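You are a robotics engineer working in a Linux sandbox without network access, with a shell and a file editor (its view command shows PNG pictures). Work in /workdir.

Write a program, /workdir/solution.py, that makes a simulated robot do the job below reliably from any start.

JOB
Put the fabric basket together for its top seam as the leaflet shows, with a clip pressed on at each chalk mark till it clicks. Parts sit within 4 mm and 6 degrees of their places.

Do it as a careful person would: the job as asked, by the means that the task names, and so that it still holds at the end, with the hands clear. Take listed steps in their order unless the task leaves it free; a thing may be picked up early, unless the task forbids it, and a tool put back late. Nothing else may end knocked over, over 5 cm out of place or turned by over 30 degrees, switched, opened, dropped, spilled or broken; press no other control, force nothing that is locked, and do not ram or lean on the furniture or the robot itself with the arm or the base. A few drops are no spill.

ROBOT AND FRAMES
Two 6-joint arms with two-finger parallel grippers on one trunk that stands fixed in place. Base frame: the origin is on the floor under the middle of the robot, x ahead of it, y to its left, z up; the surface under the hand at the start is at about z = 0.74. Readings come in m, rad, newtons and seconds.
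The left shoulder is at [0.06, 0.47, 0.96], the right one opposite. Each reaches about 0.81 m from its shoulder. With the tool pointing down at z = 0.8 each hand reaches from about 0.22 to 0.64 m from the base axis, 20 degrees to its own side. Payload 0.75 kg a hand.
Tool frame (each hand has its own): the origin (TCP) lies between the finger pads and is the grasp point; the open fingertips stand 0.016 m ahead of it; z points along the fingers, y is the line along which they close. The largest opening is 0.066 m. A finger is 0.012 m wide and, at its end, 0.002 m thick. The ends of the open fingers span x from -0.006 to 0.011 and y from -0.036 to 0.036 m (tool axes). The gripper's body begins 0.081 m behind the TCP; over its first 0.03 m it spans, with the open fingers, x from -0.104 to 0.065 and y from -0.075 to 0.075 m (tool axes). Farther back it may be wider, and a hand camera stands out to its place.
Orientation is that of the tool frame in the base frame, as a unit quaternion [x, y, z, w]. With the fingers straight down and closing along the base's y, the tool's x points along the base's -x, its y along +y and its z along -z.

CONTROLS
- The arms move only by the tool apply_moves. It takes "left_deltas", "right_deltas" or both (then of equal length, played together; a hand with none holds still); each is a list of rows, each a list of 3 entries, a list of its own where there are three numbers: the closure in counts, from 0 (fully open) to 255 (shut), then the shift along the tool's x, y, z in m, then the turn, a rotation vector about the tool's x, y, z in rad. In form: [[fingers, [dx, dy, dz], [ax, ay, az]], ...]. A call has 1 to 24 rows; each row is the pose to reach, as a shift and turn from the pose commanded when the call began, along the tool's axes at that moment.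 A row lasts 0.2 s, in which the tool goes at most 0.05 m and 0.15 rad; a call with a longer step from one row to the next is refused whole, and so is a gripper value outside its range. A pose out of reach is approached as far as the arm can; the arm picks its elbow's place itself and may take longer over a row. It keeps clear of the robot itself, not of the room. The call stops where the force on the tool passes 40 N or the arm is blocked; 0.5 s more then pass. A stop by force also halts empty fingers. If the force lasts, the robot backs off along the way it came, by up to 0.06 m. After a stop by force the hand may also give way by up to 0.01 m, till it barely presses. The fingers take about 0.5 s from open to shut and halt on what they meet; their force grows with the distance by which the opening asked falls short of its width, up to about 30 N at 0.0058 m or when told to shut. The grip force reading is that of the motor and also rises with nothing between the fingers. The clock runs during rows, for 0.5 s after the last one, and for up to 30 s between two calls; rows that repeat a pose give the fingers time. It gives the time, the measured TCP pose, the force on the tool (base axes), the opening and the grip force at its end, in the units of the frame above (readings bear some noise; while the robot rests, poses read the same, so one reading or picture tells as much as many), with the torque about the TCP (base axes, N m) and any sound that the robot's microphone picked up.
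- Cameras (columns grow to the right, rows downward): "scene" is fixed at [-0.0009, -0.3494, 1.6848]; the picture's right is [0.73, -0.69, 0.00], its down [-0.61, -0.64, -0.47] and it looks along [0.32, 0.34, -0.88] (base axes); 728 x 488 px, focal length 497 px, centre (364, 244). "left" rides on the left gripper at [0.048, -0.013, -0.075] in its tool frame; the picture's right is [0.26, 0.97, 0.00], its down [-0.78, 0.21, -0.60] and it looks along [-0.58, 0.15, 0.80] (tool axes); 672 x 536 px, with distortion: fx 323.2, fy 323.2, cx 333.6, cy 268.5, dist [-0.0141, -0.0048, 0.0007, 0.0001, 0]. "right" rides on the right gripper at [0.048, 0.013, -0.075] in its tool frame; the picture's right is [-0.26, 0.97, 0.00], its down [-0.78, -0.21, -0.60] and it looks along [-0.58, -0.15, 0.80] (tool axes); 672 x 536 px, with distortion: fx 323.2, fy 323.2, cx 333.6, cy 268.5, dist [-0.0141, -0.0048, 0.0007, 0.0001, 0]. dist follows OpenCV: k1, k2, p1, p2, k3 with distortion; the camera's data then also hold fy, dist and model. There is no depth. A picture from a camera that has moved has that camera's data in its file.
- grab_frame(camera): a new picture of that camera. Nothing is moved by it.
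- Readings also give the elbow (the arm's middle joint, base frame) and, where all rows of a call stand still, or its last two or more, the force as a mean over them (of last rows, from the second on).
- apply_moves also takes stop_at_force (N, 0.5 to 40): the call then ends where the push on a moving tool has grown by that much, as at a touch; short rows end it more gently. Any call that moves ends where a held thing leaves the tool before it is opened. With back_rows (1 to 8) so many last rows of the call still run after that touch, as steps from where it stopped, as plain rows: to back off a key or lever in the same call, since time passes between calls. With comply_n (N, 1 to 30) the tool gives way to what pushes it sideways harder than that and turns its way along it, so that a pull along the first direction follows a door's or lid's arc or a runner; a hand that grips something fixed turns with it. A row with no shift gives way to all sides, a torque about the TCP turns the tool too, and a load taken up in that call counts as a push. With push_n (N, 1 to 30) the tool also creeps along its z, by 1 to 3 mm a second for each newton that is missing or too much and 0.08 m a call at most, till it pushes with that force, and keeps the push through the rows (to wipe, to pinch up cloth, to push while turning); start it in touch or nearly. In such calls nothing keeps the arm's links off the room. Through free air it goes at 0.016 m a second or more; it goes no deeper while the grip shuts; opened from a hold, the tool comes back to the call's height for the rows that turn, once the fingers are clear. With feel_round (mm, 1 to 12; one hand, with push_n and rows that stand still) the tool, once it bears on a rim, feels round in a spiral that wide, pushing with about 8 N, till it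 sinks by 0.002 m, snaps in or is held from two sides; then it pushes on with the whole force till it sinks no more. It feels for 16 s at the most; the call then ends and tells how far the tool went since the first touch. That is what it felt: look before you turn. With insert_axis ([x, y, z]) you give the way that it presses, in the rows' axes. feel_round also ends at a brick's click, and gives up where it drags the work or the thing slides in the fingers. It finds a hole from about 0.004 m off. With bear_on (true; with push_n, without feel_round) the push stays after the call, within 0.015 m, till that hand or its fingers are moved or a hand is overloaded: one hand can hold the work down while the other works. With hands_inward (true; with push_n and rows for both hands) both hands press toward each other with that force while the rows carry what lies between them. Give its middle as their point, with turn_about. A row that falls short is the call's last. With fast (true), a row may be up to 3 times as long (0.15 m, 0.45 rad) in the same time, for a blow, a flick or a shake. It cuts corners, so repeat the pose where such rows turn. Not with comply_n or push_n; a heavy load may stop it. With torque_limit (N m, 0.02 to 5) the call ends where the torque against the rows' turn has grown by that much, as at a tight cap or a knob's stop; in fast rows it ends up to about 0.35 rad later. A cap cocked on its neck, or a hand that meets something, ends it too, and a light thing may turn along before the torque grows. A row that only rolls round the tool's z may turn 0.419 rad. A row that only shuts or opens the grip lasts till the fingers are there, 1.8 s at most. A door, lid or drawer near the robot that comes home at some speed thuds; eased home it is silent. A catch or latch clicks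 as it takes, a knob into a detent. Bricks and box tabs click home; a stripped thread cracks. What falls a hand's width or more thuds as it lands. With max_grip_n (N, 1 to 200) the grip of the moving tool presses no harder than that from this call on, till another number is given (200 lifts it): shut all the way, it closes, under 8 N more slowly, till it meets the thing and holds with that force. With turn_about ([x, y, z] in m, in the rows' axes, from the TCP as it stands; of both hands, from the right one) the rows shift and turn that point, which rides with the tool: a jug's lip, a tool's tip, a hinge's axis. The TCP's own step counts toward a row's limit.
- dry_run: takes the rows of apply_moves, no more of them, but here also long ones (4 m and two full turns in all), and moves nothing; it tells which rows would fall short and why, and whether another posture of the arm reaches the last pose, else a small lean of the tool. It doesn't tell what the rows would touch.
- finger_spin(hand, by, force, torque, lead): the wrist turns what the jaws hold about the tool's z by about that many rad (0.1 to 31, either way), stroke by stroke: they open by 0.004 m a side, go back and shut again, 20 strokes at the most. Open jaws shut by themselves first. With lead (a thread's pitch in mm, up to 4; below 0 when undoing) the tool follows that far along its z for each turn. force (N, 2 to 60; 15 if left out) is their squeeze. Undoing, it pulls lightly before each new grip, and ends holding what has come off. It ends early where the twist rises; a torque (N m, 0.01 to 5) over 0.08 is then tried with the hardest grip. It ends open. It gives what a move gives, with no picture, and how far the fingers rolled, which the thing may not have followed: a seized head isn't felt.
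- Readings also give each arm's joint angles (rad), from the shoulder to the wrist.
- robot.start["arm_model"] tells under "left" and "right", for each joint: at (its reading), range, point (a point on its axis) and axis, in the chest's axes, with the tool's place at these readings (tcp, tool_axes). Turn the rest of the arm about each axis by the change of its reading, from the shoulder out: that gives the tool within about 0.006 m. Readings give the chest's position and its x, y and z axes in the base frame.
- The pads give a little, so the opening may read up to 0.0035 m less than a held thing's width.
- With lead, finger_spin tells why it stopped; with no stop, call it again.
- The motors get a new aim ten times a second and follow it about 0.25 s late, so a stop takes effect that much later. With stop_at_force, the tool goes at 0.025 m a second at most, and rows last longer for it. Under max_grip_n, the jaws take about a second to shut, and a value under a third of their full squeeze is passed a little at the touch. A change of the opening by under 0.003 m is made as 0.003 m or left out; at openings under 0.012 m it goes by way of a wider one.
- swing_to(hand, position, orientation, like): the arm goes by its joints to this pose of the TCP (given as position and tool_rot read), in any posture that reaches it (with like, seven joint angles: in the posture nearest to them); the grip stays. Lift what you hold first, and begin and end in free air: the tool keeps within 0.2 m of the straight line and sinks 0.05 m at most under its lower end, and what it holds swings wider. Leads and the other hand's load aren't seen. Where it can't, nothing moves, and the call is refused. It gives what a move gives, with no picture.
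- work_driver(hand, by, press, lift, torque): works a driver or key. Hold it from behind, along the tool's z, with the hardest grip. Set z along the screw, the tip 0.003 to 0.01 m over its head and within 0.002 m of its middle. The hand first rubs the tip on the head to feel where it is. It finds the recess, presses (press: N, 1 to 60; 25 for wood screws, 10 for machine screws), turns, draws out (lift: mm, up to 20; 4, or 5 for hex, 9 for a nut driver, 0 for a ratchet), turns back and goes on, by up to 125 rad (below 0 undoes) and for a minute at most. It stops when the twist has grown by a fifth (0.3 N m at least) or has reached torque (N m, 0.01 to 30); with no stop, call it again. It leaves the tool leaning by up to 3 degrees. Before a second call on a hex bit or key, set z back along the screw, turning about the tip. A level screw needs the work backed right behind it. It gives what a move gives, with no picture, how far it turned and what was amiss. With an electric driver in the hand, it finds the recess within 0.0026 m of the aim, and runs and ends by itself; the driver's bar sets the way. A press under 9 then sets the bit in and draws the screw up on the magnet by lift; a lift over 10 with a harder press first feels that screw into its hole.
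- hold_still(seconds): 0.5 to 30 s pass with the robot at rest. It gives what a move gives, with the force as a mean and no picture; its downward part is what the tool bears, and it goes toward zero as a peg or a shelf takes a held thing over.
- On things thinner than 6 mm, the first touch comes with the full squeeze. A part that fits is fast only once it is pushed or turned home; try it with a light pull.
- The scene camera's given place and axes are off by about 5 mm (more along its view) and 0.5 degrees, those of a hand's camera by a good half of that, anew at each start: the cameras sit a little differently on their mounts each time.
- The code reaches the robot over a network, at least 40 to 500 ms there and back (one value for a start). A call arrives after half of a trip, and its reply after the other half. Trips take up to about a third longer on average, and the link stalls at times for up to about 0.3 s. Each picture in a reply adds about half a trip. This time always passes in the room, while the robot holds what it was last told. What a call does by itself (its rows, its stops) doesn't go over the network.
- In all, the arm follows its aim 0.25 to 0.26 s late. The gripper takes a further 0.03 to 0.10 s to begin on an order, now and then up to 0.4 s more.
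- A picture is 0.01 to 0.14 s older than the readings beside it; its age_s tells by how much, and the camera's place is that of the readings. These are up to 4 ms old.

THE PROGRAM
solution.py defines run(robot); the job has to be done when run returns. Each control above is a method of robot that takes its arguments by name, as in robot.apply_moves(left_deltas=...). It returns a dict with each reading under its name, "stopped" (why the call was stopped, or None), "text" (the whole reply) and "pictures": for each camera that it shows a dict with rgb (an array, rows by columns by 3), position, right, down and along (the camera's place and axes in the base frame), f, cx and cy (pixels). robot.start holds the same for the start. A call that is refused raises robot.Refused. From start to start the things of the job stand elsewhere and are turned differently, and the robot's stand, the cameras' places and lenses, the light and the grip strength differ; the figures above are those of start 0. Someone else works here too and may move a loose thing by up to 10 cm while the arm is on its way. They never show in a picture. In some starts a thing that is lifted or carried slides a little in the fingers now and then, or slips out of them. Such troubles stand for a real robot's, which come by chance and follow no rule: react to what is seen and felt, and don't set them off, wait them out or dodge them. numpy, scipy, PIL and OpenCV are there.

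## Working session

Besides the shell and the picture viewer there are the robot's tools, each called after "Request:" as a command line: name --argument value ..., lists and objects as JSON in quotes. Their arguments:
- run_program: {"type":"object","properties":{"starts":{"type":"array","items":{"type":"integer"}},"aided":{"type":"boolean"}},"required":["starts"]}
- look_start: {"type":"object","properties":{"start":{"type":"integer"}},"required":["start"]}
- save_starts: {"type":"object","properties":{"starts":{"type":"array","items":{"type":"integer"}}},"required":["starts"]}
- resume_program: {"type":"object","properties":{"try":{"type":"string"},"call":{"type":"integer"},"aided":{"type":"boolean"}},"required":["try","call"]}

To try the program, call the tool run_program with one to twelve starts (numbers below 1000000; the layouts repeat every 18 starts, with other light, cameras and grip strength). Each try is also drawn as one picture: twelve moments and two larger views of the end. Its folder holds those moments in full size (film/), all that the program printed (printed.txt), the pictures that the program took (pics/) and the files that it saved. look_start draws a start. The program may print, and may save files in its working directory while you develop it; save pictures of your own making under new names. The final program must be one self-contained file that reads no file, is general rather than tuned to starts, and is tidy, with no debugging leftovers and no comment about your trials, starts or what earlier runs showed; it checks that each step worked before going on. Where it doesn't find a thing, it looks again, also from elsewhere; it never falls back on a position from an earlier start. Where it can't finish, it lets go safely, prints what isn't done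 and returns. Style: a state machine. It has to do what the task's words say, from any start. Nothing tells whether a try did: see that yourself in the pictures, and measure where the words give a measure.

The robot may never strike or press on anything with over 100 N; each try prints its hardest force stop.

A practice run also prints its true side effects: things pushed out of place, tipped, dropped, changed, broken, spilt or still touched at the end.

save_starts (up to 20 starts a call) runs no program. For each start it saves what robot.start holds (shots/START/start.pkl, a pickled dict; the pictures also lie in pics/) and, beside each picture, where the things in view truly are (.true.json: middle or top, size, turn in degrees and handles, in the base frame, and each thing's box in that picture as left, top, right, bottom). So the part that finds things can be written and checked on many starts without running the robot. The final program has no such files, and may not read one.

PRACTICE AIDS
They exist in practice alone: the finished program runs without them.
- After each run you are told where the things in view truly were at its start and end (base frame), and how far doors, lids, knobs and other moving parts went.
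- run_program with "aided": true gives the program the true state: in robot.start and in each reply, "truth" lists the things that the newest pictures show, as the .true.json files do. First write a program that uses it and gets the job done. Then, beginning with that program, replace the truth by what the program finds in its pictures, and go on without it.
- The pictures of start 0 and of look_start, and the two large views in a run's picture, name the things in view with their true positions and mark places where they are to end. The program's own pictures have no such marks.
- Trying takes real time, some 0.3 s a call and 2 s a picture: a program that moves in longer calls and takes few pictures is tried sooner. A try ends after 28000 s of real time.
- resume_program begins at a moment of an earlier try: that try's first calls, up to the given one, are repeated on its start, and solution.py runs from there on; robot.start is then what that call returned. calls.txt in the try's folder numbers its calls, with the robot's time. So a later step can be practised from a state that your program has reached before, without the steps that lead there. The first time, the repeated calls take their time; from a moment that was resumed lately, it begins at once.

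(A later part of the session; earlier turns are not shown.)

View /workdir/v/a.png

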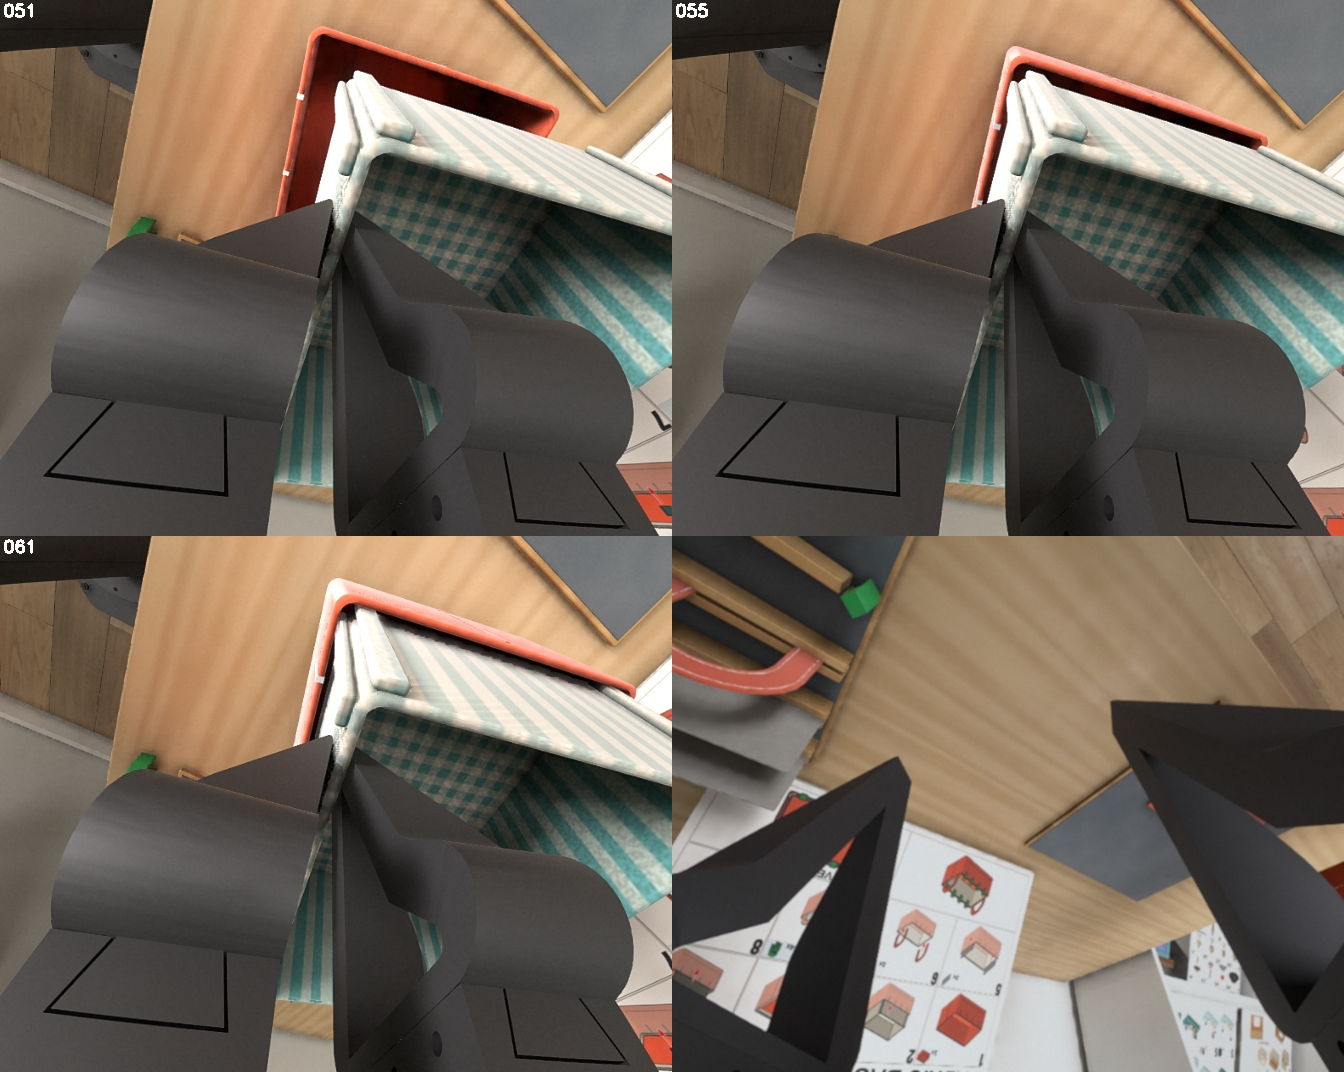

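View /workdir/v/b.png

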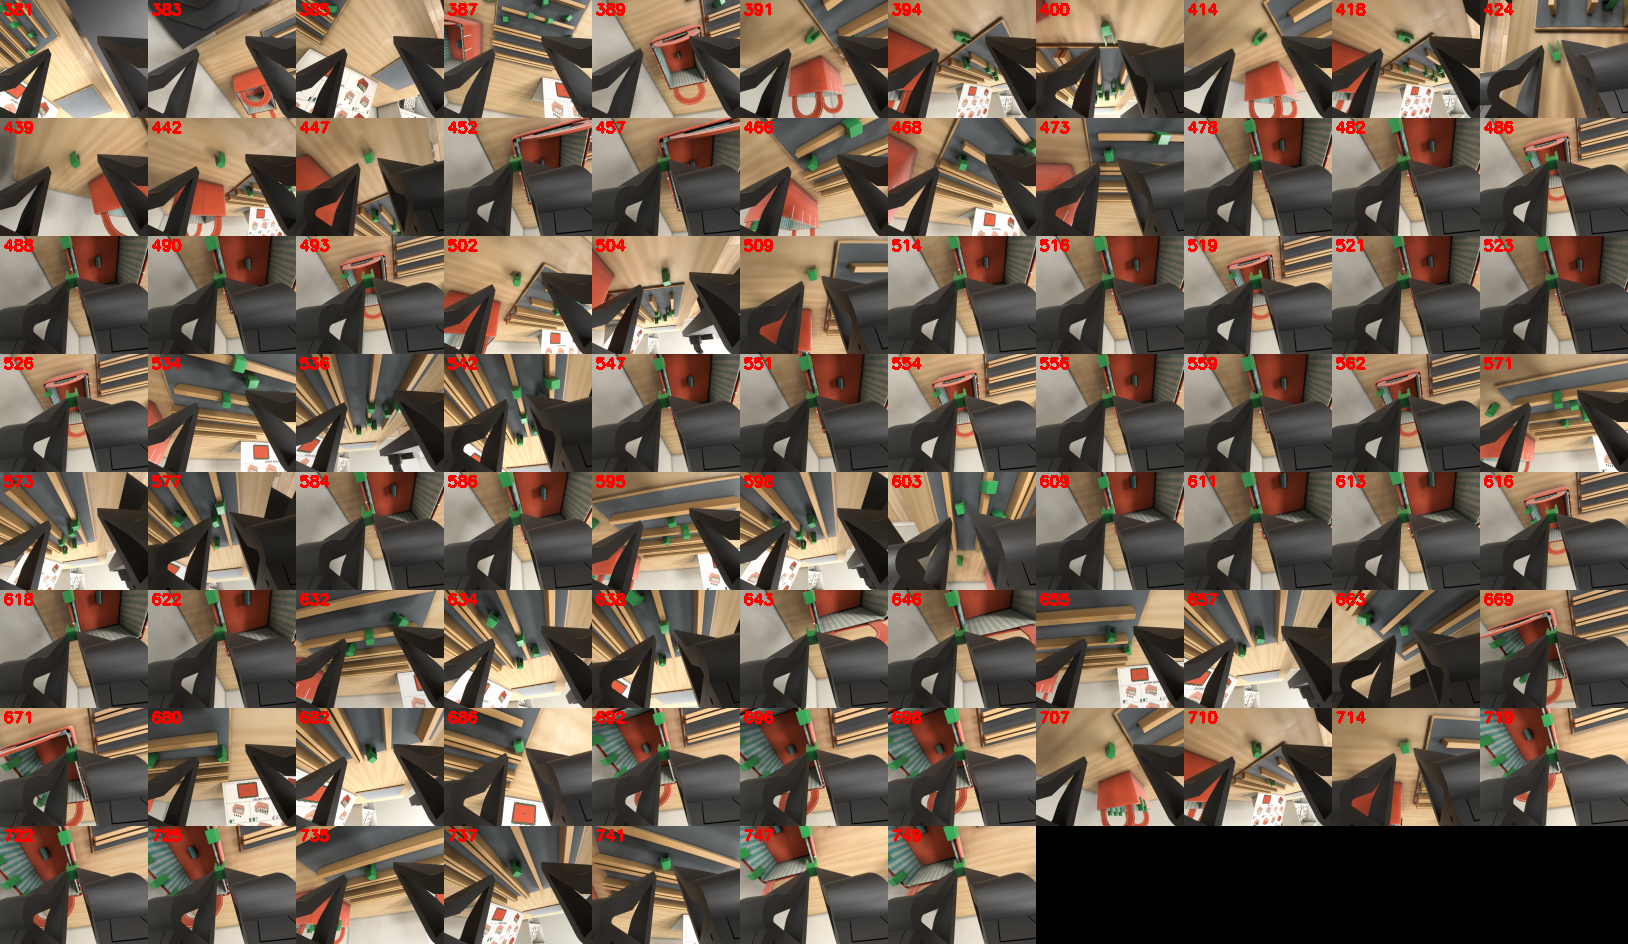

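```bash
cd /workdir && for r in 056_start6367 065_start7287; do echo == $r; head -8 runs/$r/printed.txt; ls runs/$r | grep -v "^d0\|^c0" | tr '\n' ' '; [ -f runs/$r/log.txt ] && grep -n -A14 "STATE lower_lining" runs/$r/log.txt | head -60; sed -n 34,60p runs/$r/calls.txt | tr '\n' ';'; done; grep -n "#D" src/g_job.py | head -70; diff -rq src keep/src_068; cat dev/x_stop.py; cat dev/lib.py | head -60; sed -n 255,410p solution.py
```

```text
== 056_start6367
Setback in lower_lining: it does not go in
Setback in check_insert: the lining sat too high
Setback in check_insert: the shell is not found
Setback in check_insert: the lining sat too high
Setback in check_insert: the lining sat too high
Setback in check_insert: the lining sat too high
Setback in check_insert: the lining sat too high
Setback in check_insert: the lining sat too high
calls.txt film film.png pics printed.txt solution.py 34 71.9 s apply_moves;35 74.3 s apply_moves;36 77.5 s apply_moves;37 79.1 s apply_moves;38 84.6 s apply_moves;39 85.1 s grab_frame;40 88.9 s apply_moves;41 91.3 s apply_moves;42 91.5 s grab_frame;43 94.3 s apply_moves;44 94.6 s grab_frame;45 97.9 s apply_moves;46 99.5 s apply_moves;47 101.6 s apply_moves;48 101.8 s grab_frame;49 104.3 s apply_moves;50 104.6 s grab_frame;51 108.1 s apply_moves;52 110.0 s apply_moves;53 111.2 s apply_moves;54 113.6 s apply_moves;55 115.9 s apply_moves;56 117.5 s apply_moves;57 119.7 s apply_moves;58 123.9 s apply_moves;59 124.2 s grab_frame;60 127.3 s apply_moves;== 065_start7287
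Setback in lower_lining: it does not go in
Setback in lower_sheet: the short stiffener has missed its gap
calls.txt film film.png log.txt moves.pkl pics printed.txt solution.py 46:[36] STATE lower_lining t=88
47-[37]       sink [ 1.93 -0.48  2.75] [-2.36 -3.74 -4.9 ] [0.5 0.3 8.1]
48-[37] SETBACK in lower_lining: it does not go in
49-[37] STATE recover t=92
50-[38] STATE put_insert t=94
51-[40]   in hand 0.92 73 [-0.57  0.06  1.39] rot [-0.17  0.33 -0.06]
52-[40]   mouth 0.86 70 [-0.1  -1.3   0.97] rot [ 0.06 -0.05 -0.25]
53-[41]       stroke [-0.15  0.31 -0.27] [-3.33  0.57  0.13]
54-[42]   in hand 0.92 73 [0.08 0.06 0.26] rot [-0.03  0.01  0.04]
55-[42]   mouth 1.00 61 [-0.52  0.29 -0.06] rot [ 0.   -0.01 -0.05]
56-[42]    miss [  0.23  -0.53 110.73] rot [ 0.02 -0.22  0.08] [  0.56   0.14 110.73]
57:[42] STATE lower_lining t=99
58-[43]       sink [ 1.43 -0.48  2.33] [-0.14 -4.37 -3.63] [0.7 0.  4.5]
59-[44]       sink [ 1.21 -0.56  1.63] [ 2.11 -0.96 -3.84] [ 1.5 -1.1  2. ]
60-[46]       sink [ 1.53 -0.39  0.72] [ 5.89  3.5  -0.74] [ 1.  -1.7  3.2]
61-[49] STATE check_insert t=112
62-[51]   mount left [-2.94  0.05 -0.7 ]
63-[51]   locate shell 0 0.95 284 [444.49  75.18 739.76] yaw 82.6 lean [ 0.13 -0.34]
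64-[51]   check 0.95 69 [ 0.62  0.49 -0.44] rot [ 0.26 -0.24  0.19]
65-[51] STATE take_insert t=116
66-[53]   locate pad 0 0.99 142 [315.68 352.44 751.93] yaw -69.7 lean [0.36 0.01]
67-[55]   locate pad 1 0.99 165 [315.15 353.72 751.33] yaw -69.6 lean [-0.24 -0.12]
68-[58]   before 0.97 114 [ 0.54 -0.09  0.94] rot [ 0.05 -0.14 -0.15]
69-[59]       stroke [-0.89  0.32  0.51] [ 6.3  -0.09  7.45]
70-[60]       stroke [-0.19  0.27  0.03] [ 1.11  6.65 -6.7 ]
71-[61]       stroke [-0.03  0.    0.08] [ 2.51 -2.19  3.09]
34 85.5 s apply_moves;35 88.0 s apply_moves;36 88.2 s grab_frame;37 91.9 s apply_moves;38 93.5 s apply_moves;39 95.6 s apply_moves;40 95.9 s grab_frame;41 98.6 s apply_moves;42 98.9 s grab_frame;43 102.4 s apply_moves;44 104.2 s apply_moves;45 105.4 s apply_moves;46 107.9 s apply_moves;47 109.3 s apply_moves;48 110.9 s apply_moves;49 112.3 s apply_moves;50 116.2 s apply_moves;51 116.5 s grab_frame;52 121.0 s apply_moves;53 121.3 s grab_frame;54 123.9 s apply_moves;55 124.2 s grab_frame;56 126.1 s apply_moves;57 131.4 s apply_moves;58 131.7 s grab_frame;59 134.5 s apply_moves;60 136.9 s apply_moves;173:            log('  locate', part.name, attempt, f'{fit.share:.2f}', fit.count, pp(fit.pose))  #D
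174:            draw(shot, [fit], part.name)  #D
195:            log('  learn', pp(pose), np.degrees(arm.offset))  #D
205:        log('  grasp', pv(hold), pv(held * hold), arm.gap)  #D
216:        log('  before', f'{fit.share:.2f}', fit.count, pv(pose.inv() * fit.pose))  #D
217:        draw(shot, [fit], 'before')  #D
242:        log('  in hand', f'{fit.share:.2f}', fit.count, pv((arm.now * arm.held).inv() * fit.pose))  #D
243:        draw(shot, [fit, Fit(self.place['shell'])], 'held')  #D
258:        log('  basket', f'{fit.share:.2f}', fit.count, pv(before.inv() * fit.pose))  #D
259:        draw(shot, [fit], 'basket')  #D
346:        log('  mouth', f'{fit.share:.2f}', fit.count, pv(before.inv() * fit.pose))  #D
347:        draw(shot, [fit], 'basket')  #D
370:            log('   miss', pv(miss), (self.place['shell'] * self.target).R @ miss.p * 1000)  #D
371:            tell('shell', 'lining', 'pad')  #D
423:        log('      tamp', arm.side, round(slope(tool)), (arm.now.p - tool.p) * 1000, arm.force)  #D
435:        log('  check', f'{fit.share:.2f}', fit.count, pv(home.inv() * fit.pose))  #D
436:        draw(shot, [fit], 'check')  #D
437:        tell('shell', 'lining', 'pad')  #D
467:        log('  bench', pp(self.bench), np.array(blocking) * 1000)  #D
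493:        log('      down', ((arm.now * arm.held).p - target.p) * 1000, arm.force)  #D
528:        log('  rack', f'{rack.share:.2f}', rack.count, pv(self.place['rack'].inv() * rack.pose))  #D
533:        log('  sheet', f'{fit.share:.2f}', fit.count, pv(slot.inv() * fit.pose))  #D
534:        draw(shot, [rack, fit], 'sheet')  #D
553:        log('      lifted', (arm.now.p - arm.goal.p) * 1000, arm.force)  #D
568:        log('      down', (arm.now.p - end.p) * 1000, arm.force, np.degrees((end * arm.held).tilt))  #D
581:        log('  gap', f'{fit.share:.2f}', fit.count, self.target.R.T @ (self.place['shell'].inv() * fit.pose).p * 1000)  #D
582:        draw(shot, [Fit(arm.now * arm.held), fit], 'over')  #D
602:        log('   miss', off * 1000)  #D
635:            log('      step', ahead, sway, (arm.now.p - arm.goal.p) * 1000, arm.force)  #D
674:            log('  check', f'{fit.share:.2f}', fit.count, pv(home.inv() * fit.pose))  #D
675:            draw(shot, [fit], 'check')  #D
682:        else: draw(arm.look(), [], 'after')  #D
683:        tell('stiff', 'handle', 'shell')  #D
702:        log('  spots', np.round(np.array(scene.spots).reshape(-1, 3)[:, :2] * 1000).tolist())  #D
703:        draw(shot, [], 'spots')  #D
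813:        for shot in shots: draw(shot, [], 'clip')  #D
814:        log('  clip', clip.attitude, pp(clip.base), f'{clip.share:.2f}', (centre - spot) * 1000)  #D
836:        log('  grip', pv(way), round(slope(clip.pose * hold)), round(slope(hold)))  #D
844:        log('  before', pp(clip.base), f'{clip.share:.2f}')  #D
845:        draw(shot, [], 'before')  #D
861:        log('  rest', pp(target), round(slope(target * arm.held.inv())))  #D
866:        log('      down', (arm.now.p - arm.goal.p) * 1000, arm.force)  #D
889:            log('  in hand', f'{fit.share:.2f}', fit.count, pv(self.hold * arm.now.inv() * fit.pose), 'tilt', round(np.degrees(fit.pose.tilt)), true_clip(fit.pose))  #D
891:                draw(shot, [fit], 'lost')  #D
896:            log('  marks', (basket.pose.inv() * self.place['shell']).p[0] * 1000)  #D
897:            draw(shot, [fit, basket], 'over')  #D
899:            log('   miss', pv(miss))  #D
912:            log('      down', (arm.now.p - arm.goal.p) * 1000, arm.force)  #D
919:            log('      press', force, (arm.now.p - arm.goal.p) * 1000, arm.force, arm.heard)  #D
976:        tell('clip', 'shell')  #D
997:            log(f'SETBACK in {state}: {trouble}')  #D
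1015:    job, state = dev_job(robot)  #D
1017:        checkpoint(job, state)  #D

Job.choose_bench = lambda self: None
import json, glob, pickle, sys, os, time
for _f in sorted(glob.glob('/workdir/src/*.py')): exec(compile(open(_f).read(), _f, 'exec'))
np.set_printoptions(precision=2, suppress=True, linewidth=220)
sys.path.insert(0,'/workdir/dev')
from mont import mont
def load(f):
    p = json.load(open(f.replace('.png', '.json'))); p['rgb'] = cv2.imread(f)[:, :, ::-1].copy(); return p
def draw(shot, fit, k=2, crop=True, pad=25):
    im = cv2.resize(shot.rgb[:, :, ::-1].astype(np.uint8), None, fx=k, fy=k, interpolation=cv2.INTER_CUBIC)
    fits = fit if isinstance(fit, list) else [fit]; allp=[]
    for f in fits:
        if not hasattr(f, 'debug'): continue
        now, goal, good = f.debug[:3]; allp.append(now)
        for a, g in zip(now, good):
            cv2.circle(im, tuple(((a + 0.5) * k * 16 - 8).astype(int).tolist()), 18, (0, 255, 0) if g else (255, 0, 255), -1, cv2.LINE_AA, 4)
    if crop and allp:
        now=np.vstack(allp); lo = np.maximum((now.min(0) - pad) * k, 0).astype(int); hi = ((now.max(0) + pad) * k).astype(int)
        im = im[lo[1]:hi[1], lo[0]:hi[0]]
    return im
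def tile(ims, out='/workdir/v/a.png', cols=3, size=(620,500), rot=True):
    o=[]
    for i in ims:
        s=min(size[0]/i.shape[1],size[1]/i.shape[0]); o.append(cv2.resize(i,None,fx=s,fy=s,interpolation=cv2.INTER_AREA if s<1 else cv2.INTER_CUBIC))
    mont(o,out,cols,1.0,rot)
def things(s):
    T={}
    for c in ['scene','left','right']:
        for t in json.load(open(f'/workdir/shots/{s}/pics/000_{c}.true.json'))['things']: T[(t['name'],tuple(t['centre']))]=t
    return list(T.values())
def true_pose(t): return flat(t['centre'][0],t['centre'][1],t['foot_top_z'][0],rad(t['yaw']))
def pp(T): return f"{T.p*1000} yaw {np.degrees(T.yaw):.1f} lean {np.degrees(T.R[:2,2])}"
def mounted(f, side, mt, gap=0.066):
    p=load(f); sh=Shot(p); tool=sh.camera*camera_mount(side).inv(); sh.camera=tool*mt; hide_fingers(sh,tool,gap); return sh
def best_fit(shot,model,T,prior=(0.015,)*3+(0.04,)*3,others=()):
    return fit_outline(shot,model,T,prior,(30,14,6),others=others)
def refine(make,x,steps,shots,its=3):
    x=np.array(x,float)
    def cost(x,keep=False):
        m=make(*x); c=[]
        for s in shots:
            f=fit_outline(s[0],m,s[1],(0.03,)*3+(0.1,)*3,reaches=())
            c.append(np.mean(np.minimum(f.debug[4]**2,2.5)))
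            if keep: s[1]=f.pose
        return np.mean(c)
    cost(x,True); c0=cost(x,True); print(c0)
    for it in range(its):
        for i,st in enumerate(steps):
            if not st: continue
            e=np.eye(len(x))[i]*st; a,b=cost(x-e),cost(x+e); cur=a+b-2*c0
            t=np.clip((a-b)/(2*cur),-2,2) if cur>0 else np.sign(a-b)
            c=cost(x+t*e)
            if c<c0: x=x+t*e; c0=c
        c0=cost(x,True); print(x,c0,flush=True)
    return x
def undraw(f):
    d,P=pickle.load(open(f,'rb')); sh=Shot.__new__(Shot); sh.__dict__=d; sh.rgb,sh.free=[(cv2.imdecode(x,-1) if x.ndim==1 else x).astype(np.float32) for x in (sh.rgb,sh.free)]; sh.camera=Pose(*d['camera'])
    return sh,[Pose(*p) for p in P]
def rectify(shot,T,xr,yr,z,k=16,plane='xy',grid=5):
    xs=np.arange(xr[0],xr[1],1/k); ys=np.arange(yr[1],yr[0],-1/k); X,Y=np.meshgrid(xs,ys); Z=np.full_like(X,z)
    P=np.stack({'xy':[X,Y,Z],'xz':[X,Z,Y],'yz':[Z,X,Y]}[plane],-1)/1000
CONTRAST = {('red', ''): ('red', 1), ('red', 'cloth'): ('cool', -1), ('red', 'gap'): ('light', 1),
            ('chalk', 'red'): ('cool', 1), ('chalk', 'rim'): ('cool', 1), ('rim', ''): ('lit red', 1),
            ('cloth', ''): (None, 0), ('cloth', 'red'): ('cool', 1),
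            ('cloth', 'gap'): ('light', 1), ('tab', 'red'): ('cool', 1), ('green', ''): ('green', 1),
            ('card', ''): (None, 0), ('card', 'red'): ('cool', 1), ('card', 'wood'): ('warm', -1),
            ('card', 'gap'): ('light', 1), ('card', 'felt'): ('light', 1),
            ('strap', ''): ('pink', 1), ('strap', 'red'): (None, 0),
            ('wood', 'felt'): ('warm', 1), ('felt', 'wood'): ('warm', -1)}


def outline(shot, model, pose, others=()):
    """The visible outline samples: model points, picture places, outward normals, contrasts."""
    eye = pose.inv()(shot.camera.p)
    view = unit(model.P - eye)
    rim = (view * model.N1).sum(1) * (view * model.N2).sum(1) < 0
    T, r, of = model.T[rim], model.r[rim], model.of[rim]
    out = unit(np.cross(T, view[rim]))
    out *= np.sign((out * (model.N1 + model.N2)[rim]).sum(1))[:, None]
    P = model.P[rim] + r[:, None] * out
    if len(P) == 0:
        return P, P[:, :2], P[:, :2], []
    at = shot.project(pose(P))
    along = shot.project(pose(P + 0.001 * T)) - at
    normal = unit(along[:, ::-1] * [1, -1])
    normal *= np.sign((normal * (shot.project(pose(P + 0.001 * out)) - at)).sum(1))[:, None]
    depth = np.linalg.norm(P - eye, axis=1)
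    keep = (shot.sample(shot.free, at) > 0.99) & (np.linalg.norm(along, axis=1) > 0.05 / depth)
    keep &= (pose(P) - shot.camera.p) @ shot.camera.R[:, 2] > 0.02
    P, of, at, normal, depth, out, r = (x[keep] for x in (P, of, at, normal, depth, out, r))
    sides = []
    for offset in (-0.0003 + 0 * r, 0.0004 + 0.42 * r + 0.002 * depth):
        rays = unit(pose(P + offset[:, None] * out) - shot.camera.p)
        best, kind = np.full(len(P), np.inf), np.full(len(P), '', 'U8')
        for thing, place in ((model, pose),) + tuple(others):
            t, k = thing.hit(place.inv()(shot.camera.p), rays @ place.R)
            kind, best = np.where(t < best, k, kind), np.minimum(t, best)
        sides.append((best, kind))
    (near, inner), (beside, outer) = sides
    rules = [CONTRAST.get((a, b), CONTRAST.get((a, '')) if a != b else None) for a, b in zip(of, outer)]
    keep = (inner == of) & (near > depth - 0.02) & (beside > depth - 0.004)
    keep &= np.array([x is not None for x in rules], bool)
    return P[keep], at[keep], normal[keep], [x for x, k in zip(rules, keep) if k]


def edge_scores(shot, at, normal, rules, reach):
    """Along each sample's normal, in half pixels: the offsets, how well an edge fits there, and the colours."""
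    s = np.arange(-reach - 3, reach + 3.25, 0.5)
    tangent = normal[:, ::-1] * [1, -1]
    lines = [at[:, None] + s[None, :, None] * normal[:, None] + k * tangent[:, None] for k in (-1, 0, 1)]
    rgb = sum(shot.sample(shot.rgb, x) for x in lines) / 3
    a, b = rgb[:, 5:-7], rgb[:, 7:-5]
    change = np.linalg.norm(b - a, axis=2) / (0.5 * (a + b).max(2) + 25)
    score = np.tanh(4 * change) + 0.3 * np.minimum(change, 1)

    def fall(name, rows):
        m = sum(shot.sample(shot.colour(name), x[rows]) for x in lines) / 3
        return (m[:, 2:-10] + m[:, 4:-8] - m[:, 8:-4] - m[:, 10:-2]) / 2

    for name in {r[0] for r in rules} - {None}:
        rows = np.array([r[0] == name for r in rules])
        drop = np.array([r[1] for r in rules])[rows, None] * fall(name, rows)
        if name == 'red':
            drop += 0.7 * np.maximum(fall('bleached', rows), 0)
        score[rows] = score[rows] * 0.6 * ramp(drop, -0.15, 0.3) + 0.5 * ramp(drop, 0, 0.9)
    return s[6:-6], score * (shot.sample(shot.free, lines[1])[:, 6:-6] > 0.99), rgb


def find_edges(shot, at, normal, rules, reach):
    """For each sample, the offset of the best edge along its normal, and how clear that edge is."""
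    s, score, rgb = edge_scores(shot, at, normal, rules, reach)
    best = (score * np.exp(-0.5 * (s / (1.2 * reach)) ** 2)).argmax(1)
    rows = np.arange(len(at))
    clear = score[rows, best] * (best > 0) * (best < len(s) - 1)
    window = rgb[rows[:, None], best[:, None] + np.arange(13)]
    across = unit(window[:, 9:12].mean(1) - window[:, 1:4].mean(1))
    slope = np.maximum((np.diff(window, axis=1) * across[:, None]).sum(2), 0) ** 2 + 1e-6
    place = (np.arange(12) - 5.5) / 2
    offset = np.zeros(len(at))
    for _ in range(3):
        weight = slope * np.exp(-0.5 * ((place - offset[:, None]) / 1.3) ** 2)
        offset = (weight * place).sum(1) / weight.sum(1)
    return s[best] + offset, clear


def best_shift(s, score, J, middle, spread):
    """The small move that puts the most samples on edges at once, by a narrowing random search."""
    chance = np.random.default_rng(0)
    cover = np.linalg.inv(J.T @ J / len(J) / (0.4 * s[-1]) ** 2 + np.diag(spread ** -2))
    x, rows = np.zeros(6), np.arange(len(J))
    for _ in range(9):
        tries = x + chance.standard_normal((500, 6)) @ np.linalg.cholesky(cover).T
        tries[0] = x
        blur = np.clip(0.35 * np.sqrt(((J @ cover) * J).sum(1).mean()), 0.5, 4)
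        wide = cv2.dilate(score, np.ones((1, 2 * int(blur) + 1)))
        soft = np.pad(cv2.GaussianBlur(wide, (0, 1), blur, sigmaY=0.1), ((0, 0), (1, 1)))
        cells = np.clip(np.round(2 * (tries @ J.T - s[0])).astype(int) + 1, 0, len(s) + 1)
        merit = 0.6 * soft[rows, cells].sum(1) - 0.5 * (((tries - middle) / spread) ** 2).sum(1)
        elite = tries[np.argsort(-merit)[:20]]
        x = 0.5 * (elite[0] + elite.mean(0))
        cover = 0.2 * cover + 0.8 * (elite - x).T @ (elite - x) / len(elite)
    return x


class Fit:
    """A fitted pose, with the share and number of the outline samples that lie on edges."""

    def __init__(self, pose, share=0.0, count=0):
        self.pose, self.share, self.count = pose, share, count

    def merit(self, penalty=2.0):
        """The samples that lie on edges, less a multiple of those that don't."""
        return self.count * (1 + penalty - penalty / self.share) if self.count else -np.inf


def fit_outline(shot, model, pose, spread, reaches=(14, 6), others=(), anchor=None, pivot=(0, 0, 0)):
    """Moves a model until its outline lies on the picture's edges.

    spread: how far it may plausibly lie from the anchor, along (m) and about (rad) its own axes at the pivot.
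    reaches: the widths (pixels) of the searches before the fine fit.
    """
    centre, spread = Pose(pivot), np.array(spread, float)
    anchor = (anchor or pose) * centre
    result = Fit(pose)

    def slopes():
        now = shot.project(pose(P))
        ways = list(np.eye(3)) + [np.cross(e, P - centre.p) for e in np.eye(3)]
        off = (pose * centre).inv() * anchor
        J = np.stack([((shot.project(pose(P + 1e-5 * d)) - now) * normal).sum(1) / 1e-5 for d in ways], 1)
        return now, J, np.r_[off.p, turn_of(off.R)]

    for stage, reach in enumerate(tuple(reaches) + (2.5, 2)):
        P, at, normal, rules = outline(shot, model, pose, others)
        if len(P) < 8:
            return Fit(pose)
        if stage < len(reaches):
            s, score, _ = edge_scores(shot, at, normal, rules, reach)
            x = best_shift(s, score.astype(np.float32), *slopes()[1:], spread)
            pose = pose * centre * Pose(x[:3], turn(x[3:])) * centre.inv()
            continue
        offset, clear = find_edges(shot, at, normal, rules, reach)
        goal = at + offset[:, None] * normal
        trust = ramp(clear, 0.1, 0.5)
        for width in (2.0, 1.3, 0.9, 0.7):
            now, J, middle = slopes()
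            miss = ((goal - now) * normal).sum(1)
            weight = trust / (1 + (miss / width) ** 2) ** 2 / (0.5 + width) ** 2
            x = np.linalg.solve(J.T @ (J * weight[:, None]) + np.diag(spread ** -2),
                                J.T @ (weight * miss) + middle / spread ** 2)
            pose = pose * centre * Pose(x[:3], turn(x[3:])) * centre.inv()
        good = (np.abs(miss) < 1.2) & (trust > 0.3)
        result = Fit(pose, good.mean(), int(good.sum()))
    return result


def box_sums(shot, images, size, places, level):
```

```bash
cd /workdir && sed -n 103,196p solution.py; sed -n 515,712p solution.py; cat runs/071_start8065/pics/482_right.json
```

```text
def ramp(x, low, high):
    return np.clip((x - low) / (high - low), 0, 1)


class Shot:
    """A picture with its camera model and soft colour classes."""

    def __init__(self, picture, camera=None, balance=(1, 1, 1)):
        self.rgb = picture['rgb'] * np.array(balance, np.float32)
        self.h, self.w = self.rgb.shape[:2]
        u, _, v = np.linalg.svd(np.column_stack([picture[k] for k in ('right', 'down', 'along')]))
        self.camera = camera or Pose(picture['position'], u @ v)
        self.f = np.array([picture['f'], picture.get('fy', picture['f'])])
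        self.c = np.array([picture['cx'], picture['cy']]) - 0.5
        self.dist = np.array(picture.get('dist', np.zeros(5)), float)
        self.free = np.ones((self.h, self.w), np.float32)
        self.maps = {}

    def distort(self, x):
        k1, k2, p1, p2, k3 = self.dist
        a, b = x[..., 0], x[..., 1]
        r2 = np.minimum(a * a + b * b, 4.0)
        k = 1 + r2 * (k1 + r2 * (k2 + r2 * k3))
        return np.stack([a * k + 2 * p1 * a * b + p2 * (r2 + 2 * a * a),
                         b * k + p1 * (r2 + 2 * b * b) + 2 * p2 * a * b], -1)

    def project(self, points):
        x = (points - self.camera.p) @ self.camera.R
        return self.distort(x[..., :2] / np.maximum(x[..., 2:], 1e-3)) * self.f + self.c

    def rays(self, pixels):
        seen = (np.asarray(pixels, float) - self.c) / self.f
        x = seen.copy()
        for _ in range(4):
            x += seen - self.distort(x)
        return unit(np.concatenate([x, np.ones_like(x[..., :1])], -1) @ self.camera.R.T)

    def on_level(self, pixels, z):
        d = self.rays(pixels)
        return self.camera.p + d * (z - self.camera.p[2]) / np.minimum(d[..., 2:], -1e-3)

    def sample(self, image, pixels):
        at = np.asarray(pixels, np.float32)
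        rows = at.reshape(-1, at.shape[-2] if at.ndim > 2 else 1, 2)
        got = cv2.remap(image, rows, None, cv2.INTER_LINEAR, borderMode=cv2.BORDER_CONSTANT)
        return got.reshape(at.shape[:-1] + image.shape[2:])

    def uncovered(self, things):
        """The part of the picture that neither the fingers nor some things hide."""
        free = self.free.copy()
        for model, pose in things:
            for at in np.clip(self.project(pose(model.corners)), -2000, 2000):
                cv2.fillConvexPoly(free, cv2.convexHull(np.round(at).astype(np.int32)), 0)
        return free

    def colour(self, name):
        if name not in self.maps:
            r, g, b = cv2.split(cv2.GaussianBlur(self.rgb, (0, 0), 0.7))
            top = np.maximum(np.maximum(r, g), b) + 8
            if name == 'red':
                m = ramp((r - g) / top, 0.16, 0.3) * ramp((g - b) / np.maximum(r - b, 1), 0.5, 0.3)
            elif name == 'deep red':
                m = self.colour('red') * ramp((r - g) / top, 0.15, 0.45)
            elif name == 'bleached':
                m = ramp(b, 140, 180) * ramp(r - b, 0, 20)
            elif name == 'sunlit red':
                m = np.maximum(self.colour('deep red'), self.colour('bleached'))
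            elif name == 'lit red':
                m = (r - g / 2) / 70
            elif name == 'pink':
                m = ramp((r + b - 2 * g) / top, -0.02, 0.2)
            elif name == 'green':
                m = ramp((g - r) / top, 0.02, 0.2) * ramp((g - b) / top, 0.06, 0.17)
            elif name == 'glare':
                m = ramp(np.minimum(r, b), 130, 190) * ramp((np.minimum(g, b) - r) / top, -0.08, -0.02)
            elif name == 'stripes':
                level = np.log(r + 15)
                slope = np.hypot(cv2.Sobel(level, -1, 1, 0), cv2.Sobel(level, -1, 0, 1))
                busy = cv2.medianBlur(np.clip(400 * slope, 0, 255).astype(np.uint8), 11)
                m = ramp(busy, 32.0, 70.0) * ramp(cv2.GaussianBlur((r - b) / top, (0, 0), 2), 0.27, 0.17)
            elif name == 'felt':
                m = ramp((r - b) / top, 0.2, 0.05) * ramp(g / np.percentile(g[self.free > 0], 70), 0.85, 0.65)
            elif name == 'cool':
                m = ramp((r - g) / top, 0.4, 0.0)
            elif name == 'warm':
                m = ramp((r - b) / top, 0.0, 0.4)
            elif name == 'light':
                m = np.log(g + 12) / 1.2
            self.maps[name] = m.astype(np.float32)
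        return self.maps[name]


CORNERS = np.array([[x, y, z] for x in (-0.5, 0.5) for y in (-0.5, 0.5) for z in (0, 1)])
BOX_EDGES = np.array([(a, b) for a in range(8) for b in range(a) if a ^ b in (1, 2, 4)])
MARKS = (-63, -21, 21, 63)
CLIP_RAILS, SLOTS = (-108, -48), (12, 66, 116)


def add_shell(m):
    m.block((-94, -69, 0), (94, 69, 4), 'red', outline='')
    for s in (-1, 1):
        m.block((-92, s * 70, 0.4), (92, s * 67, 100), 'red', 1.4, 'x', 5)
        m.block((s * 95, -67, 0.4), (s * 92, 67, 100), 'red', 1.4, 'y', 5)
        for x in MARKS:
            m.block((x - 1.35, s * 70.4, 72), (x + 1.35, s * 66.6, 100.4), 'chalk', spacing=3)
        for t in (-1, 1):
            m.edge((s * 88.7, t * 63.7, 6), (s * 88.7, t * 63.7, 94), (s, 0, 0), (0, t, 0), 6.3, 'red')
    return m


def mouth_model():
    """The inner edge of the shell's rim, and the chalk marks on it."""
    m = Model()
    for yaw, along, out in ((0, 87, 68.5), (180, 87, 68.5), (90, 62, 93.5), (270, 62, 93.5)):
        wall = flat(0, 0, 98.6, rad(yaw))
        m.block((-along - 5, out - 1.5, -1.4), (along + 5, out + 1.5, 1.4), 'rim', outline='', place=wall)
        m.edge(wall((-along, out, 0)), wall((along, out, 0)),
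               wall.R @ [0, -0.1, 1], wall.R @ [0, -0.1, -1], 1.4, 'rim', 3)
    for x, s in product(MARKS, (-1, 1)):
        m.block((x - 1.35, s * 70.4, 97), (x + 1.35, s * 66.6, 100.4), 'chalk', outline='y', spacing=1.3)
    return m.done()


def add_lining(m, z=0, ribs='xyz'):
    m.block((-87, -62, z), (87, 62, z + 3), 'cloth', outline='')
    for s in (-1, 1):
        m.block((-87, s * 63.5, z), (87, s * 61, z + 96), 'cloth', 1.1, 'x', 9)
        m.block((s * 88.5, -62, z), (s * 86, 62, z + 96), 'cloth', 1.1, 'y', 9)
        for t in (-1, 1):
            m.block((s * 86.5, t * 63.5, z + 5), (s * 78.5, t * 66.5, z + 94), 'cloth', 1, ribs)
            m.block((s * 88.5, t * 61.5, z + 5), (s * 91.5, t * 53.5, z + 94), 'cloth', 1, ribs)
    return m


def add_pad(m):
    m.block((-83.5, -58.5, 0), (83.5, 58.5, 4), 'red', 1.5, 'xy', 3)
    return m.block((-13, -2, 4), (13, 2, 34), 'tab', 1, spacing=2)


def basket_model(padded):
    m = add_lining(add_shell(Model()), 4, 'xy')
    for s in (-1, 1):
        m.block((-92, s * 67, 4), (92, s * 63.5, 94), 'gap', outline='')
        m.block((s * 92, -67, 4), (s * 88.5, 67, 94), 'gap', outline='')
    if padded:
        m.block((-83.5, -58.5, 7), (83.5, 58.5, 11), 'red', outline='')
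    return m.done()


def rack_model():
    m = Model(8).block((-142.5, -142.5, 0), (142.5, 142.5, 7.9), 'wood', outline='')
    m.block((-140.3, -140.3, 7.9), (140.3, 140.3, 8), 'felt', outline='xy', margin=3)
    for x in CLIP_RAILS:
        m.block((x - 4.2, -119.5, 8), (x + 4.2, 119.5, 32), 'wood', 0.6, 'xyz', 1.5)
    for x in SLOTS:
        for s in (-1, 1):
            m.block((x + s * 1.7, -140, 8), (x + s * 9, 140, 30), 'wood', 0.6, 'y', 2)
    return m.done()


def card_model(length, height):
    return Model(2.5).block((-length / 2, -1, 0), (length / 2, 1, height), 'card', 0.2, margin=0.5).done()


def handle_model():
    m = Model(2.5)
    for s in (-1, 1):
        m.block((s * 32, -1, 0), (s * 52, 1, 52), 'strap', 0.2, 'z', 0.5)
        for t in (-1, 1):
            m.edge((s * 33, t * 0.8, 0.2), (s * 51, t * 0.8, 0.2), (0, t, 0), (0, 0, -1), 0.2, 'strap')
    for a in rad(np.arange(-85, 90, 10)):
        m.block((-4.6, -1, 32), (4.6, 1, 52), 'strap', 0.2, 'x', 1.5, 3.5, Pose([0, 0, 52], ry(a)))
    return m.done()


def clip_model():
    m = Model(1.5).block((-7, -6, 19), (7, 6, 33), 'green', 0.1).block((-7, -7, 19), (7, 7, 22.75), 'green', 0.1, 'z')
    for s in (-1, 1):
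        m.block((-7, s * 5.5, 3), (7, s * 8, 21), 'green', 0.1, 'xz')
        m.block((-7, s * 6.7, 0), (7, s * 8, 3), 'green', 0.1)
    return m.done()


SHELL, LINING, PAD = add_shell(Model()).done(), add_lining(Model()).done(), add_pad(Model()).done()
MOUTH, LINED, BASKET = mouth_model(), basket_model(False), basket_model(True)
RACK, CLIP, HANDLE = rack_model(), clip_model(), handle_model()
LONG_CARD, SHORT_CARD = card_model(154, 92), card_model(104, 58)


def obstacle(*blocks):
    m = Model().block(*blocks[0], 'solid', outline='z', spacing=1000)
    for low, high in blocks[1:]:
        m.block(low, high, 'solid', outline='')
    return m.done()


WALLS = ([((-95, s * 61, 0), (95, s * 71, 100)) for s in (-1, 1)]
         + [((s * 86, -70, 0), (s * 95, 70, 100)) for s in (-1, 1)])
BASKET_BULK = obstacle(((-95, -70, 0), (95, 70, 11)), ((-15, -4, 0), (15, 4, 42)), *WALLS)
HANDLE_BULK = obstacle(((-52, -3, 0), (52, 3, 82)), ((-38, -3, 0), (38, 3, 104)))
CLIP_BULK, SPOT_BULK = obstacle(((-7, -8, 0), (7, 8, 33))), obstacle(((-14, -14, 0), (14, 14, 43)))
SHELL_BULK, MAT_BULK = obstacle(*WALLS), obstacle(((-260, -180, 0), (260, 180, 110)))
HAND_BULK = obstacle(((-106, -76, -230), (66, 76, 16)))
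SIDE_WALL = obstacle(((-600, -700, 0), (600, -432, 800)))
PLATE = obstacle(((-400, -700, 0), (184, 700, 92))), flat(0, 0, TABLE)
STREWN_BULK = obstacle(((-200, -190, 0), (0, 230, 46)))


def rim_pattern(points):
    """For places (mm) on the rim's level: masks of the shell, the open gap, the lining, the marks and the borders."""
    x, y = np.abs(points[..., 0]), np.abs(points[..., 1])
    u, v = x - 88.7, y - 63.7
    out = np.hypot(np.maximum(u, 0), np.maximum(v, 0)) + np.minimum(np.maximum(u, v), 0) - 3.3
    into = 4.5 - np.hypot(np.maximum(x - 84, 0), np.maximum(y - 59, 0))
    ribs = (np.abs(x - 82.5) < 4) & (np.abs(y - 65) < 1.5) | (np.abs(x - 90) < 1.5) & (np.abs(y - 57.5) < 4)
    shell, chalk = np.abs(out - 1.5) < 1.5, np.abs(np.abs(x - 42) - 21) < 1.35
    borders = [b & (side * (x - y - 25) > 0) for b in (np.abs(out - 4) < 1, np.abs(into - 3.5) < 1) for side in (-1, 1)]
    gap, lining = (out < 0) & (into < 0) & ~ribs, (np.abs(into - 1.25) < 1.25) | ribs
    return [shell & ~chalk, gap, lining, shell & chalk] + borders


def match_rim(shot, basket, spot, others, half=36, reach=12):
    """Shifts the basket till the pattern of its rim around a spot explains the picture's colours best.

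    half is in mm, reach in quarters of a mm. The share of the fit is that of the colours' variance.
    """
    cells = np.arange(-4 * half, 4 * half + 1) / 4
    grid = np.stack(np.meshgrid(cells, cells, [0]), -1)[:, :, 0] + 1000 * spot
    at = shot.project(basket(grid / 1000))
    seen = cv2.erode(shot.sample(shot.uncovered(others), at), np.ones((2 * reach + 1,) * 2)) > 0.99
    masks = [(m & seen).astype(np.float32)[reach:-reach, reach:-reach] for m in rim_pattern(grid)]
    n = np.array([m.sum() + 1e-3 for m in masks])[:, None, None]
    r, g, _ = cv2.split(shot.sample(shot.rgb, at))
    explained = total = 0
    for image in (np.maximum(r, g), np.maximum(r - g, 0)):
        sums = np.array([cv2.matchTemplate(image, m, cv2.TM_CCORR) for m in masks])
        mean = sums.sum(0) ** 2 / n.sum()
        explained += (sums ** 2 / n).sum(0) - mean
        total += cv2.matchTemplate(image ** 2, sum(masks), cv2.TM_CCORR) - mean
    shifts = lattice(reach / 4000, 0.00025, (0, 1, 0), (1, 0, 0))
    shares, area = (explained / (total + 1)).ravel(), n[:3].min() / 16
    best = (shares - 4000 * max(1, 80 / area) * (shifts ** 2).sum(1)).argmax()
    return Fit(basket * Pose(shifts[best]), shares[best], int(area))


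def match_marks(shot, basket, seats):
    """Shifts the basket along its length till the chalk marks of some seats lie on pale spots of its rim."""
    shifts = np.arange(-0.009, 0.0091, 0.00025)
    marks = np.array([[(seat.p[0], np.sign(seat.p[1]) * y, RIM) for y in (0.0677, 0.0685, 0.0693)] for seat in seats])
    along = (shifts[:, None] + [-0.003, 0.003, -0.0004, 0.0004])[..., None] * [1, 0, 0]
    pale = shot.sample(shot.colour('cool'), shot.project(basket(marks[:, :, None, None] + along)))
    nearness = np.minimum(1, 0.13 / np.linalg.norm(basket(marks[:, 0]) - shot.camera.p, axis=1))
    score = nearness @ ramp(pale[..., 2:].min(3) - pale[..., :2].max(3), 0.15, 0.7).max(1)
    best = (score * np.exp(-0.5 * (shifts / 0.008) ** 2)).argmax()
    if score[best] < 0.7:
        return basket
    peak = (score > 0.6 * score[best]) & (np.abs(shifts - shifts[best]) < 0.0025)
    return basket * Pose([shifts[peak].mean(), 0, 0])


# ---------------------------------------------------------------- the hand as its camera sees it

OPEN, WIDE, AJAR = 0.066, 0.046, 0.026


def camera_mount(side):
    s = 1 if side == 'right' else -1
    u, _, v = np.linalg.svd(np.array([[-0.2565 * s, 0.9665, 0.001], [-0.7763, -0.206 * s, -0.5957],
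                                      [-0.5759, -0.153 * s, 0.803]]).T)
    return Pose([0.0483, 0.0127 * s, -0.0748], u @ v)


# A finger in mm of the tool frame, y counted outward from its pad: hulls, then three straight edges.
FINGER_HULLS = (
    [(9, 0, 14), (-2, 0, 14), (9, 1.5, 14), (-2, 1.5, 14), (14.5, 12, -14), (14, 1, -14), (-22, 4, -48), (-22, 20, -48),
     (14, 2, -48), (14, 24, -48)],
    [(x, y, z) for x, z, low, high in ((14.5, -16, 1, 12), (22, -42, 4, 24), (27.5, -48, 5, 27), (28, -54, 5, 27),
                                       (20, -64, 3, 27), (-24, -64, 3, 27)) for y in (low, high)],
    [(x, y, z) for x, z in ((19, -58), (19, -70), (-30, -58), (-30, -70)) for y in (-2, 34)])
FINGER_EDGES = (((6.5, 0, 13.6), (0.5, -0.15, 13.3), 12), ((-3.4, 0.4, 9), (-16.3, 3.8, -30), 20),
                ((9.6, 1.1, 10), (14, 10.3, -11), 20))


def hide_fingers(shot, tool, gap, margin=5):
    mask = np.zeros((shot.h, shot.w), np.uint8)
    for s in (-1, 1):
        for hull in FINGER_HULLS:
            at = shot.project(tool(np.array(hull) * [1, s, 1] / 1000 + [0, s * gap / 2, 0]))
            cv2.fillConvexPoly(mask, cv2.convexHull(np.round(at).astype(np.int32)), 1)
    mask = cv2.dilate(mask, cv2.getStructuringElement(cv2.MORPH_ELLIPSE, (2 * margin + 1,) * 2))
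    mask[:2] = mask[-2:] = mask[:, :2] = mask[:, -2:] = 1
    shot.free = (1 - mask).astype(np.float32)
{"position": [0.4388, -0.5268, 0.9599], "right": [0.2232, 0.9747, -0.0125], "down": [0.7632, -0.1668, 0.6242], "along": [0.6064, -0.1488, -0.7812], "f": 323.2, "cx": 333.6, "cy": 268.5, "fy": 323.2, "dist": [-0.0141, -0.0048, 0.0007, 0.0001, 0], "model": "radial", "age_s": 0.083}
```

```bash
cd /workdir && cat > solution.py <<'E'
import numpy as np
from scipy.spatial.transform import Rotation
def run(robot):
    def tell(n, r): print(n, np.round(r['left_position'],4), r['left_wrist_force'], r['left_finger_gap'], r.get('stopped'), r.get('heard'))
    s = robot.start; tell('start', s)
    robot.grab_frame(camera='left')
    down = Rotation.from_quat(s['left_tool_rot']).as_matrix().T @ [0, 0, -1]
    tell('loose', robot.apply_moves(left_deltas=[[255,[0,0,0],[0,0,0]]]*2, max_grip_n=2))
    tell('down', robot.apply_moves(left_deltas=[[255,(down*0.005*(i+1)).tolist(),[0,0,0]] for i in range(8)], stop_at_force=14))
    robot.grab_frame(camera='left')
    tell('open', robot.apply_moves(left_deltas=[[155,[0,0,0],[0,0,0]]]*2, max_grip_n=200))
    tell('up', robot.apply_moves(left_deltas=[[155,(-down*0.015*(i+1)).tolist(),[0,0,0]] for i in range(6)]))
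    robot.grab_frame(camera='left')
E
```

```text
(no output)
```

Request:
resume_program --try "071_start8122" --call 43

```text
start 8122: the program ran to its end; ended at 109 s after 7 calls; force stops 0; side effects: none; picture: runs/072_start8122/film.png
truly, at the start (base frame, m): basket shell middle [0.496, 0.076, 0.79], turned -76.0 degrees; striped lining middle [0.571, 0.364, 0.796], turned -93.0 degrees; base pad middle [0.421, 0.373, 0.765], turned -93.0 degrees; long stiffener middle [0.623, -0.148, 0.794], turned -90.0 degrees; short stiffener middle [0.622, -0.3, 0.777], turned -90.0 degrees; basket handle middle [0.519, -0.138, 0.8], turned -90.0 degrees; long stiffener middle [0.573, -0.148, 0.794], turned -90.0 degrees; short stiffener middle [0.572, -0.3, 0.777], turned -90.0 degrees; basket handle middle [0.519, -0.282, 0.8], turned -90.0 degrees; binding clip middle [0.46, -0.078, 0.764], turned -126.0 degrees; binding clip middle [0.459, -0.18, 0.769], turned -90.0 degrees; binding clip middle [0.459, -0.24, 0.769], turned -90.0 degrees; binding clip middle [0.439, -0.27, 0.764], turned -6.0 degrees; binding clip middle [0.333, -0.074, 0.756], turned -166.0 degrees; binding clip middle [0.419, -0.15, 0.764], turned 92.0 degrees; binding clip middle [0.376, -0.198, 0.764], turned -93.0 degrees
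truly, at the end (base frame, m): basket shell middle [0.497, 0.073, 0.79], turned -75.0 degrees; striped lining middle [0.497, 0.074, 0.792], turned -75.0 degrees; base pad middle [0.421, 0.373, 0.765], turned -93.0 degrees; long stiffener middle [0.623, -0.148, 0.794], turned -90.0 degrees; short stiffener middle [0.622, -0.3, 0.777], turned -90.0 degrees; basket handle middle [0.519, -0.138, 0.8], turned -90.0 degrees; long stiffener middle [0.573, -0.148, 0.794], turned -90.0 degrees; short stiffener middle [0.572, -0.3, 0.777], turned -90.0 degrees; basket handle middle [0.519, -0.282, 0.8], turned -90.0 degrees; binding clip middle [0.46, -0.078, 0.764], turned -126.0 degrees; binding clip middle [0.459, -0.18, 0.769], turned -90.0 degrees; binding clip middle [0.459, -0.24, 0.769], turned -90.0 degrees; binding clip middle [0.439, -0.27, 0.764], turned -6.0 degrees; binding clip middle [0.333, -0.074, 0.756], turned -166.0 degrees; binding clip middle [0.419, -0.15, 0.764], turned 92.0 degrees; binding clip middle [0.376, -0.198, 0.764], turned -93.0 degrees
start [0.4235 0.1101 0.9025] [-0.9, 0.8, 7.9] 0.0019 None None
loose [0.4229 0.111  0.8955] [-3.4, 2.9, 0.1] 0.0029 None None
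down [0.4235 0.1105 0.8575] [0.8, -0.2, 2.5] 0.0029 None None
open [0.4238 0.1111 0.8547] [1.5, -2.6, 1.5] 0.0258 None None
up [0.4219 0.1125 0.9275] [1.2, -1.2, -3.1] 0.0258 None None
```

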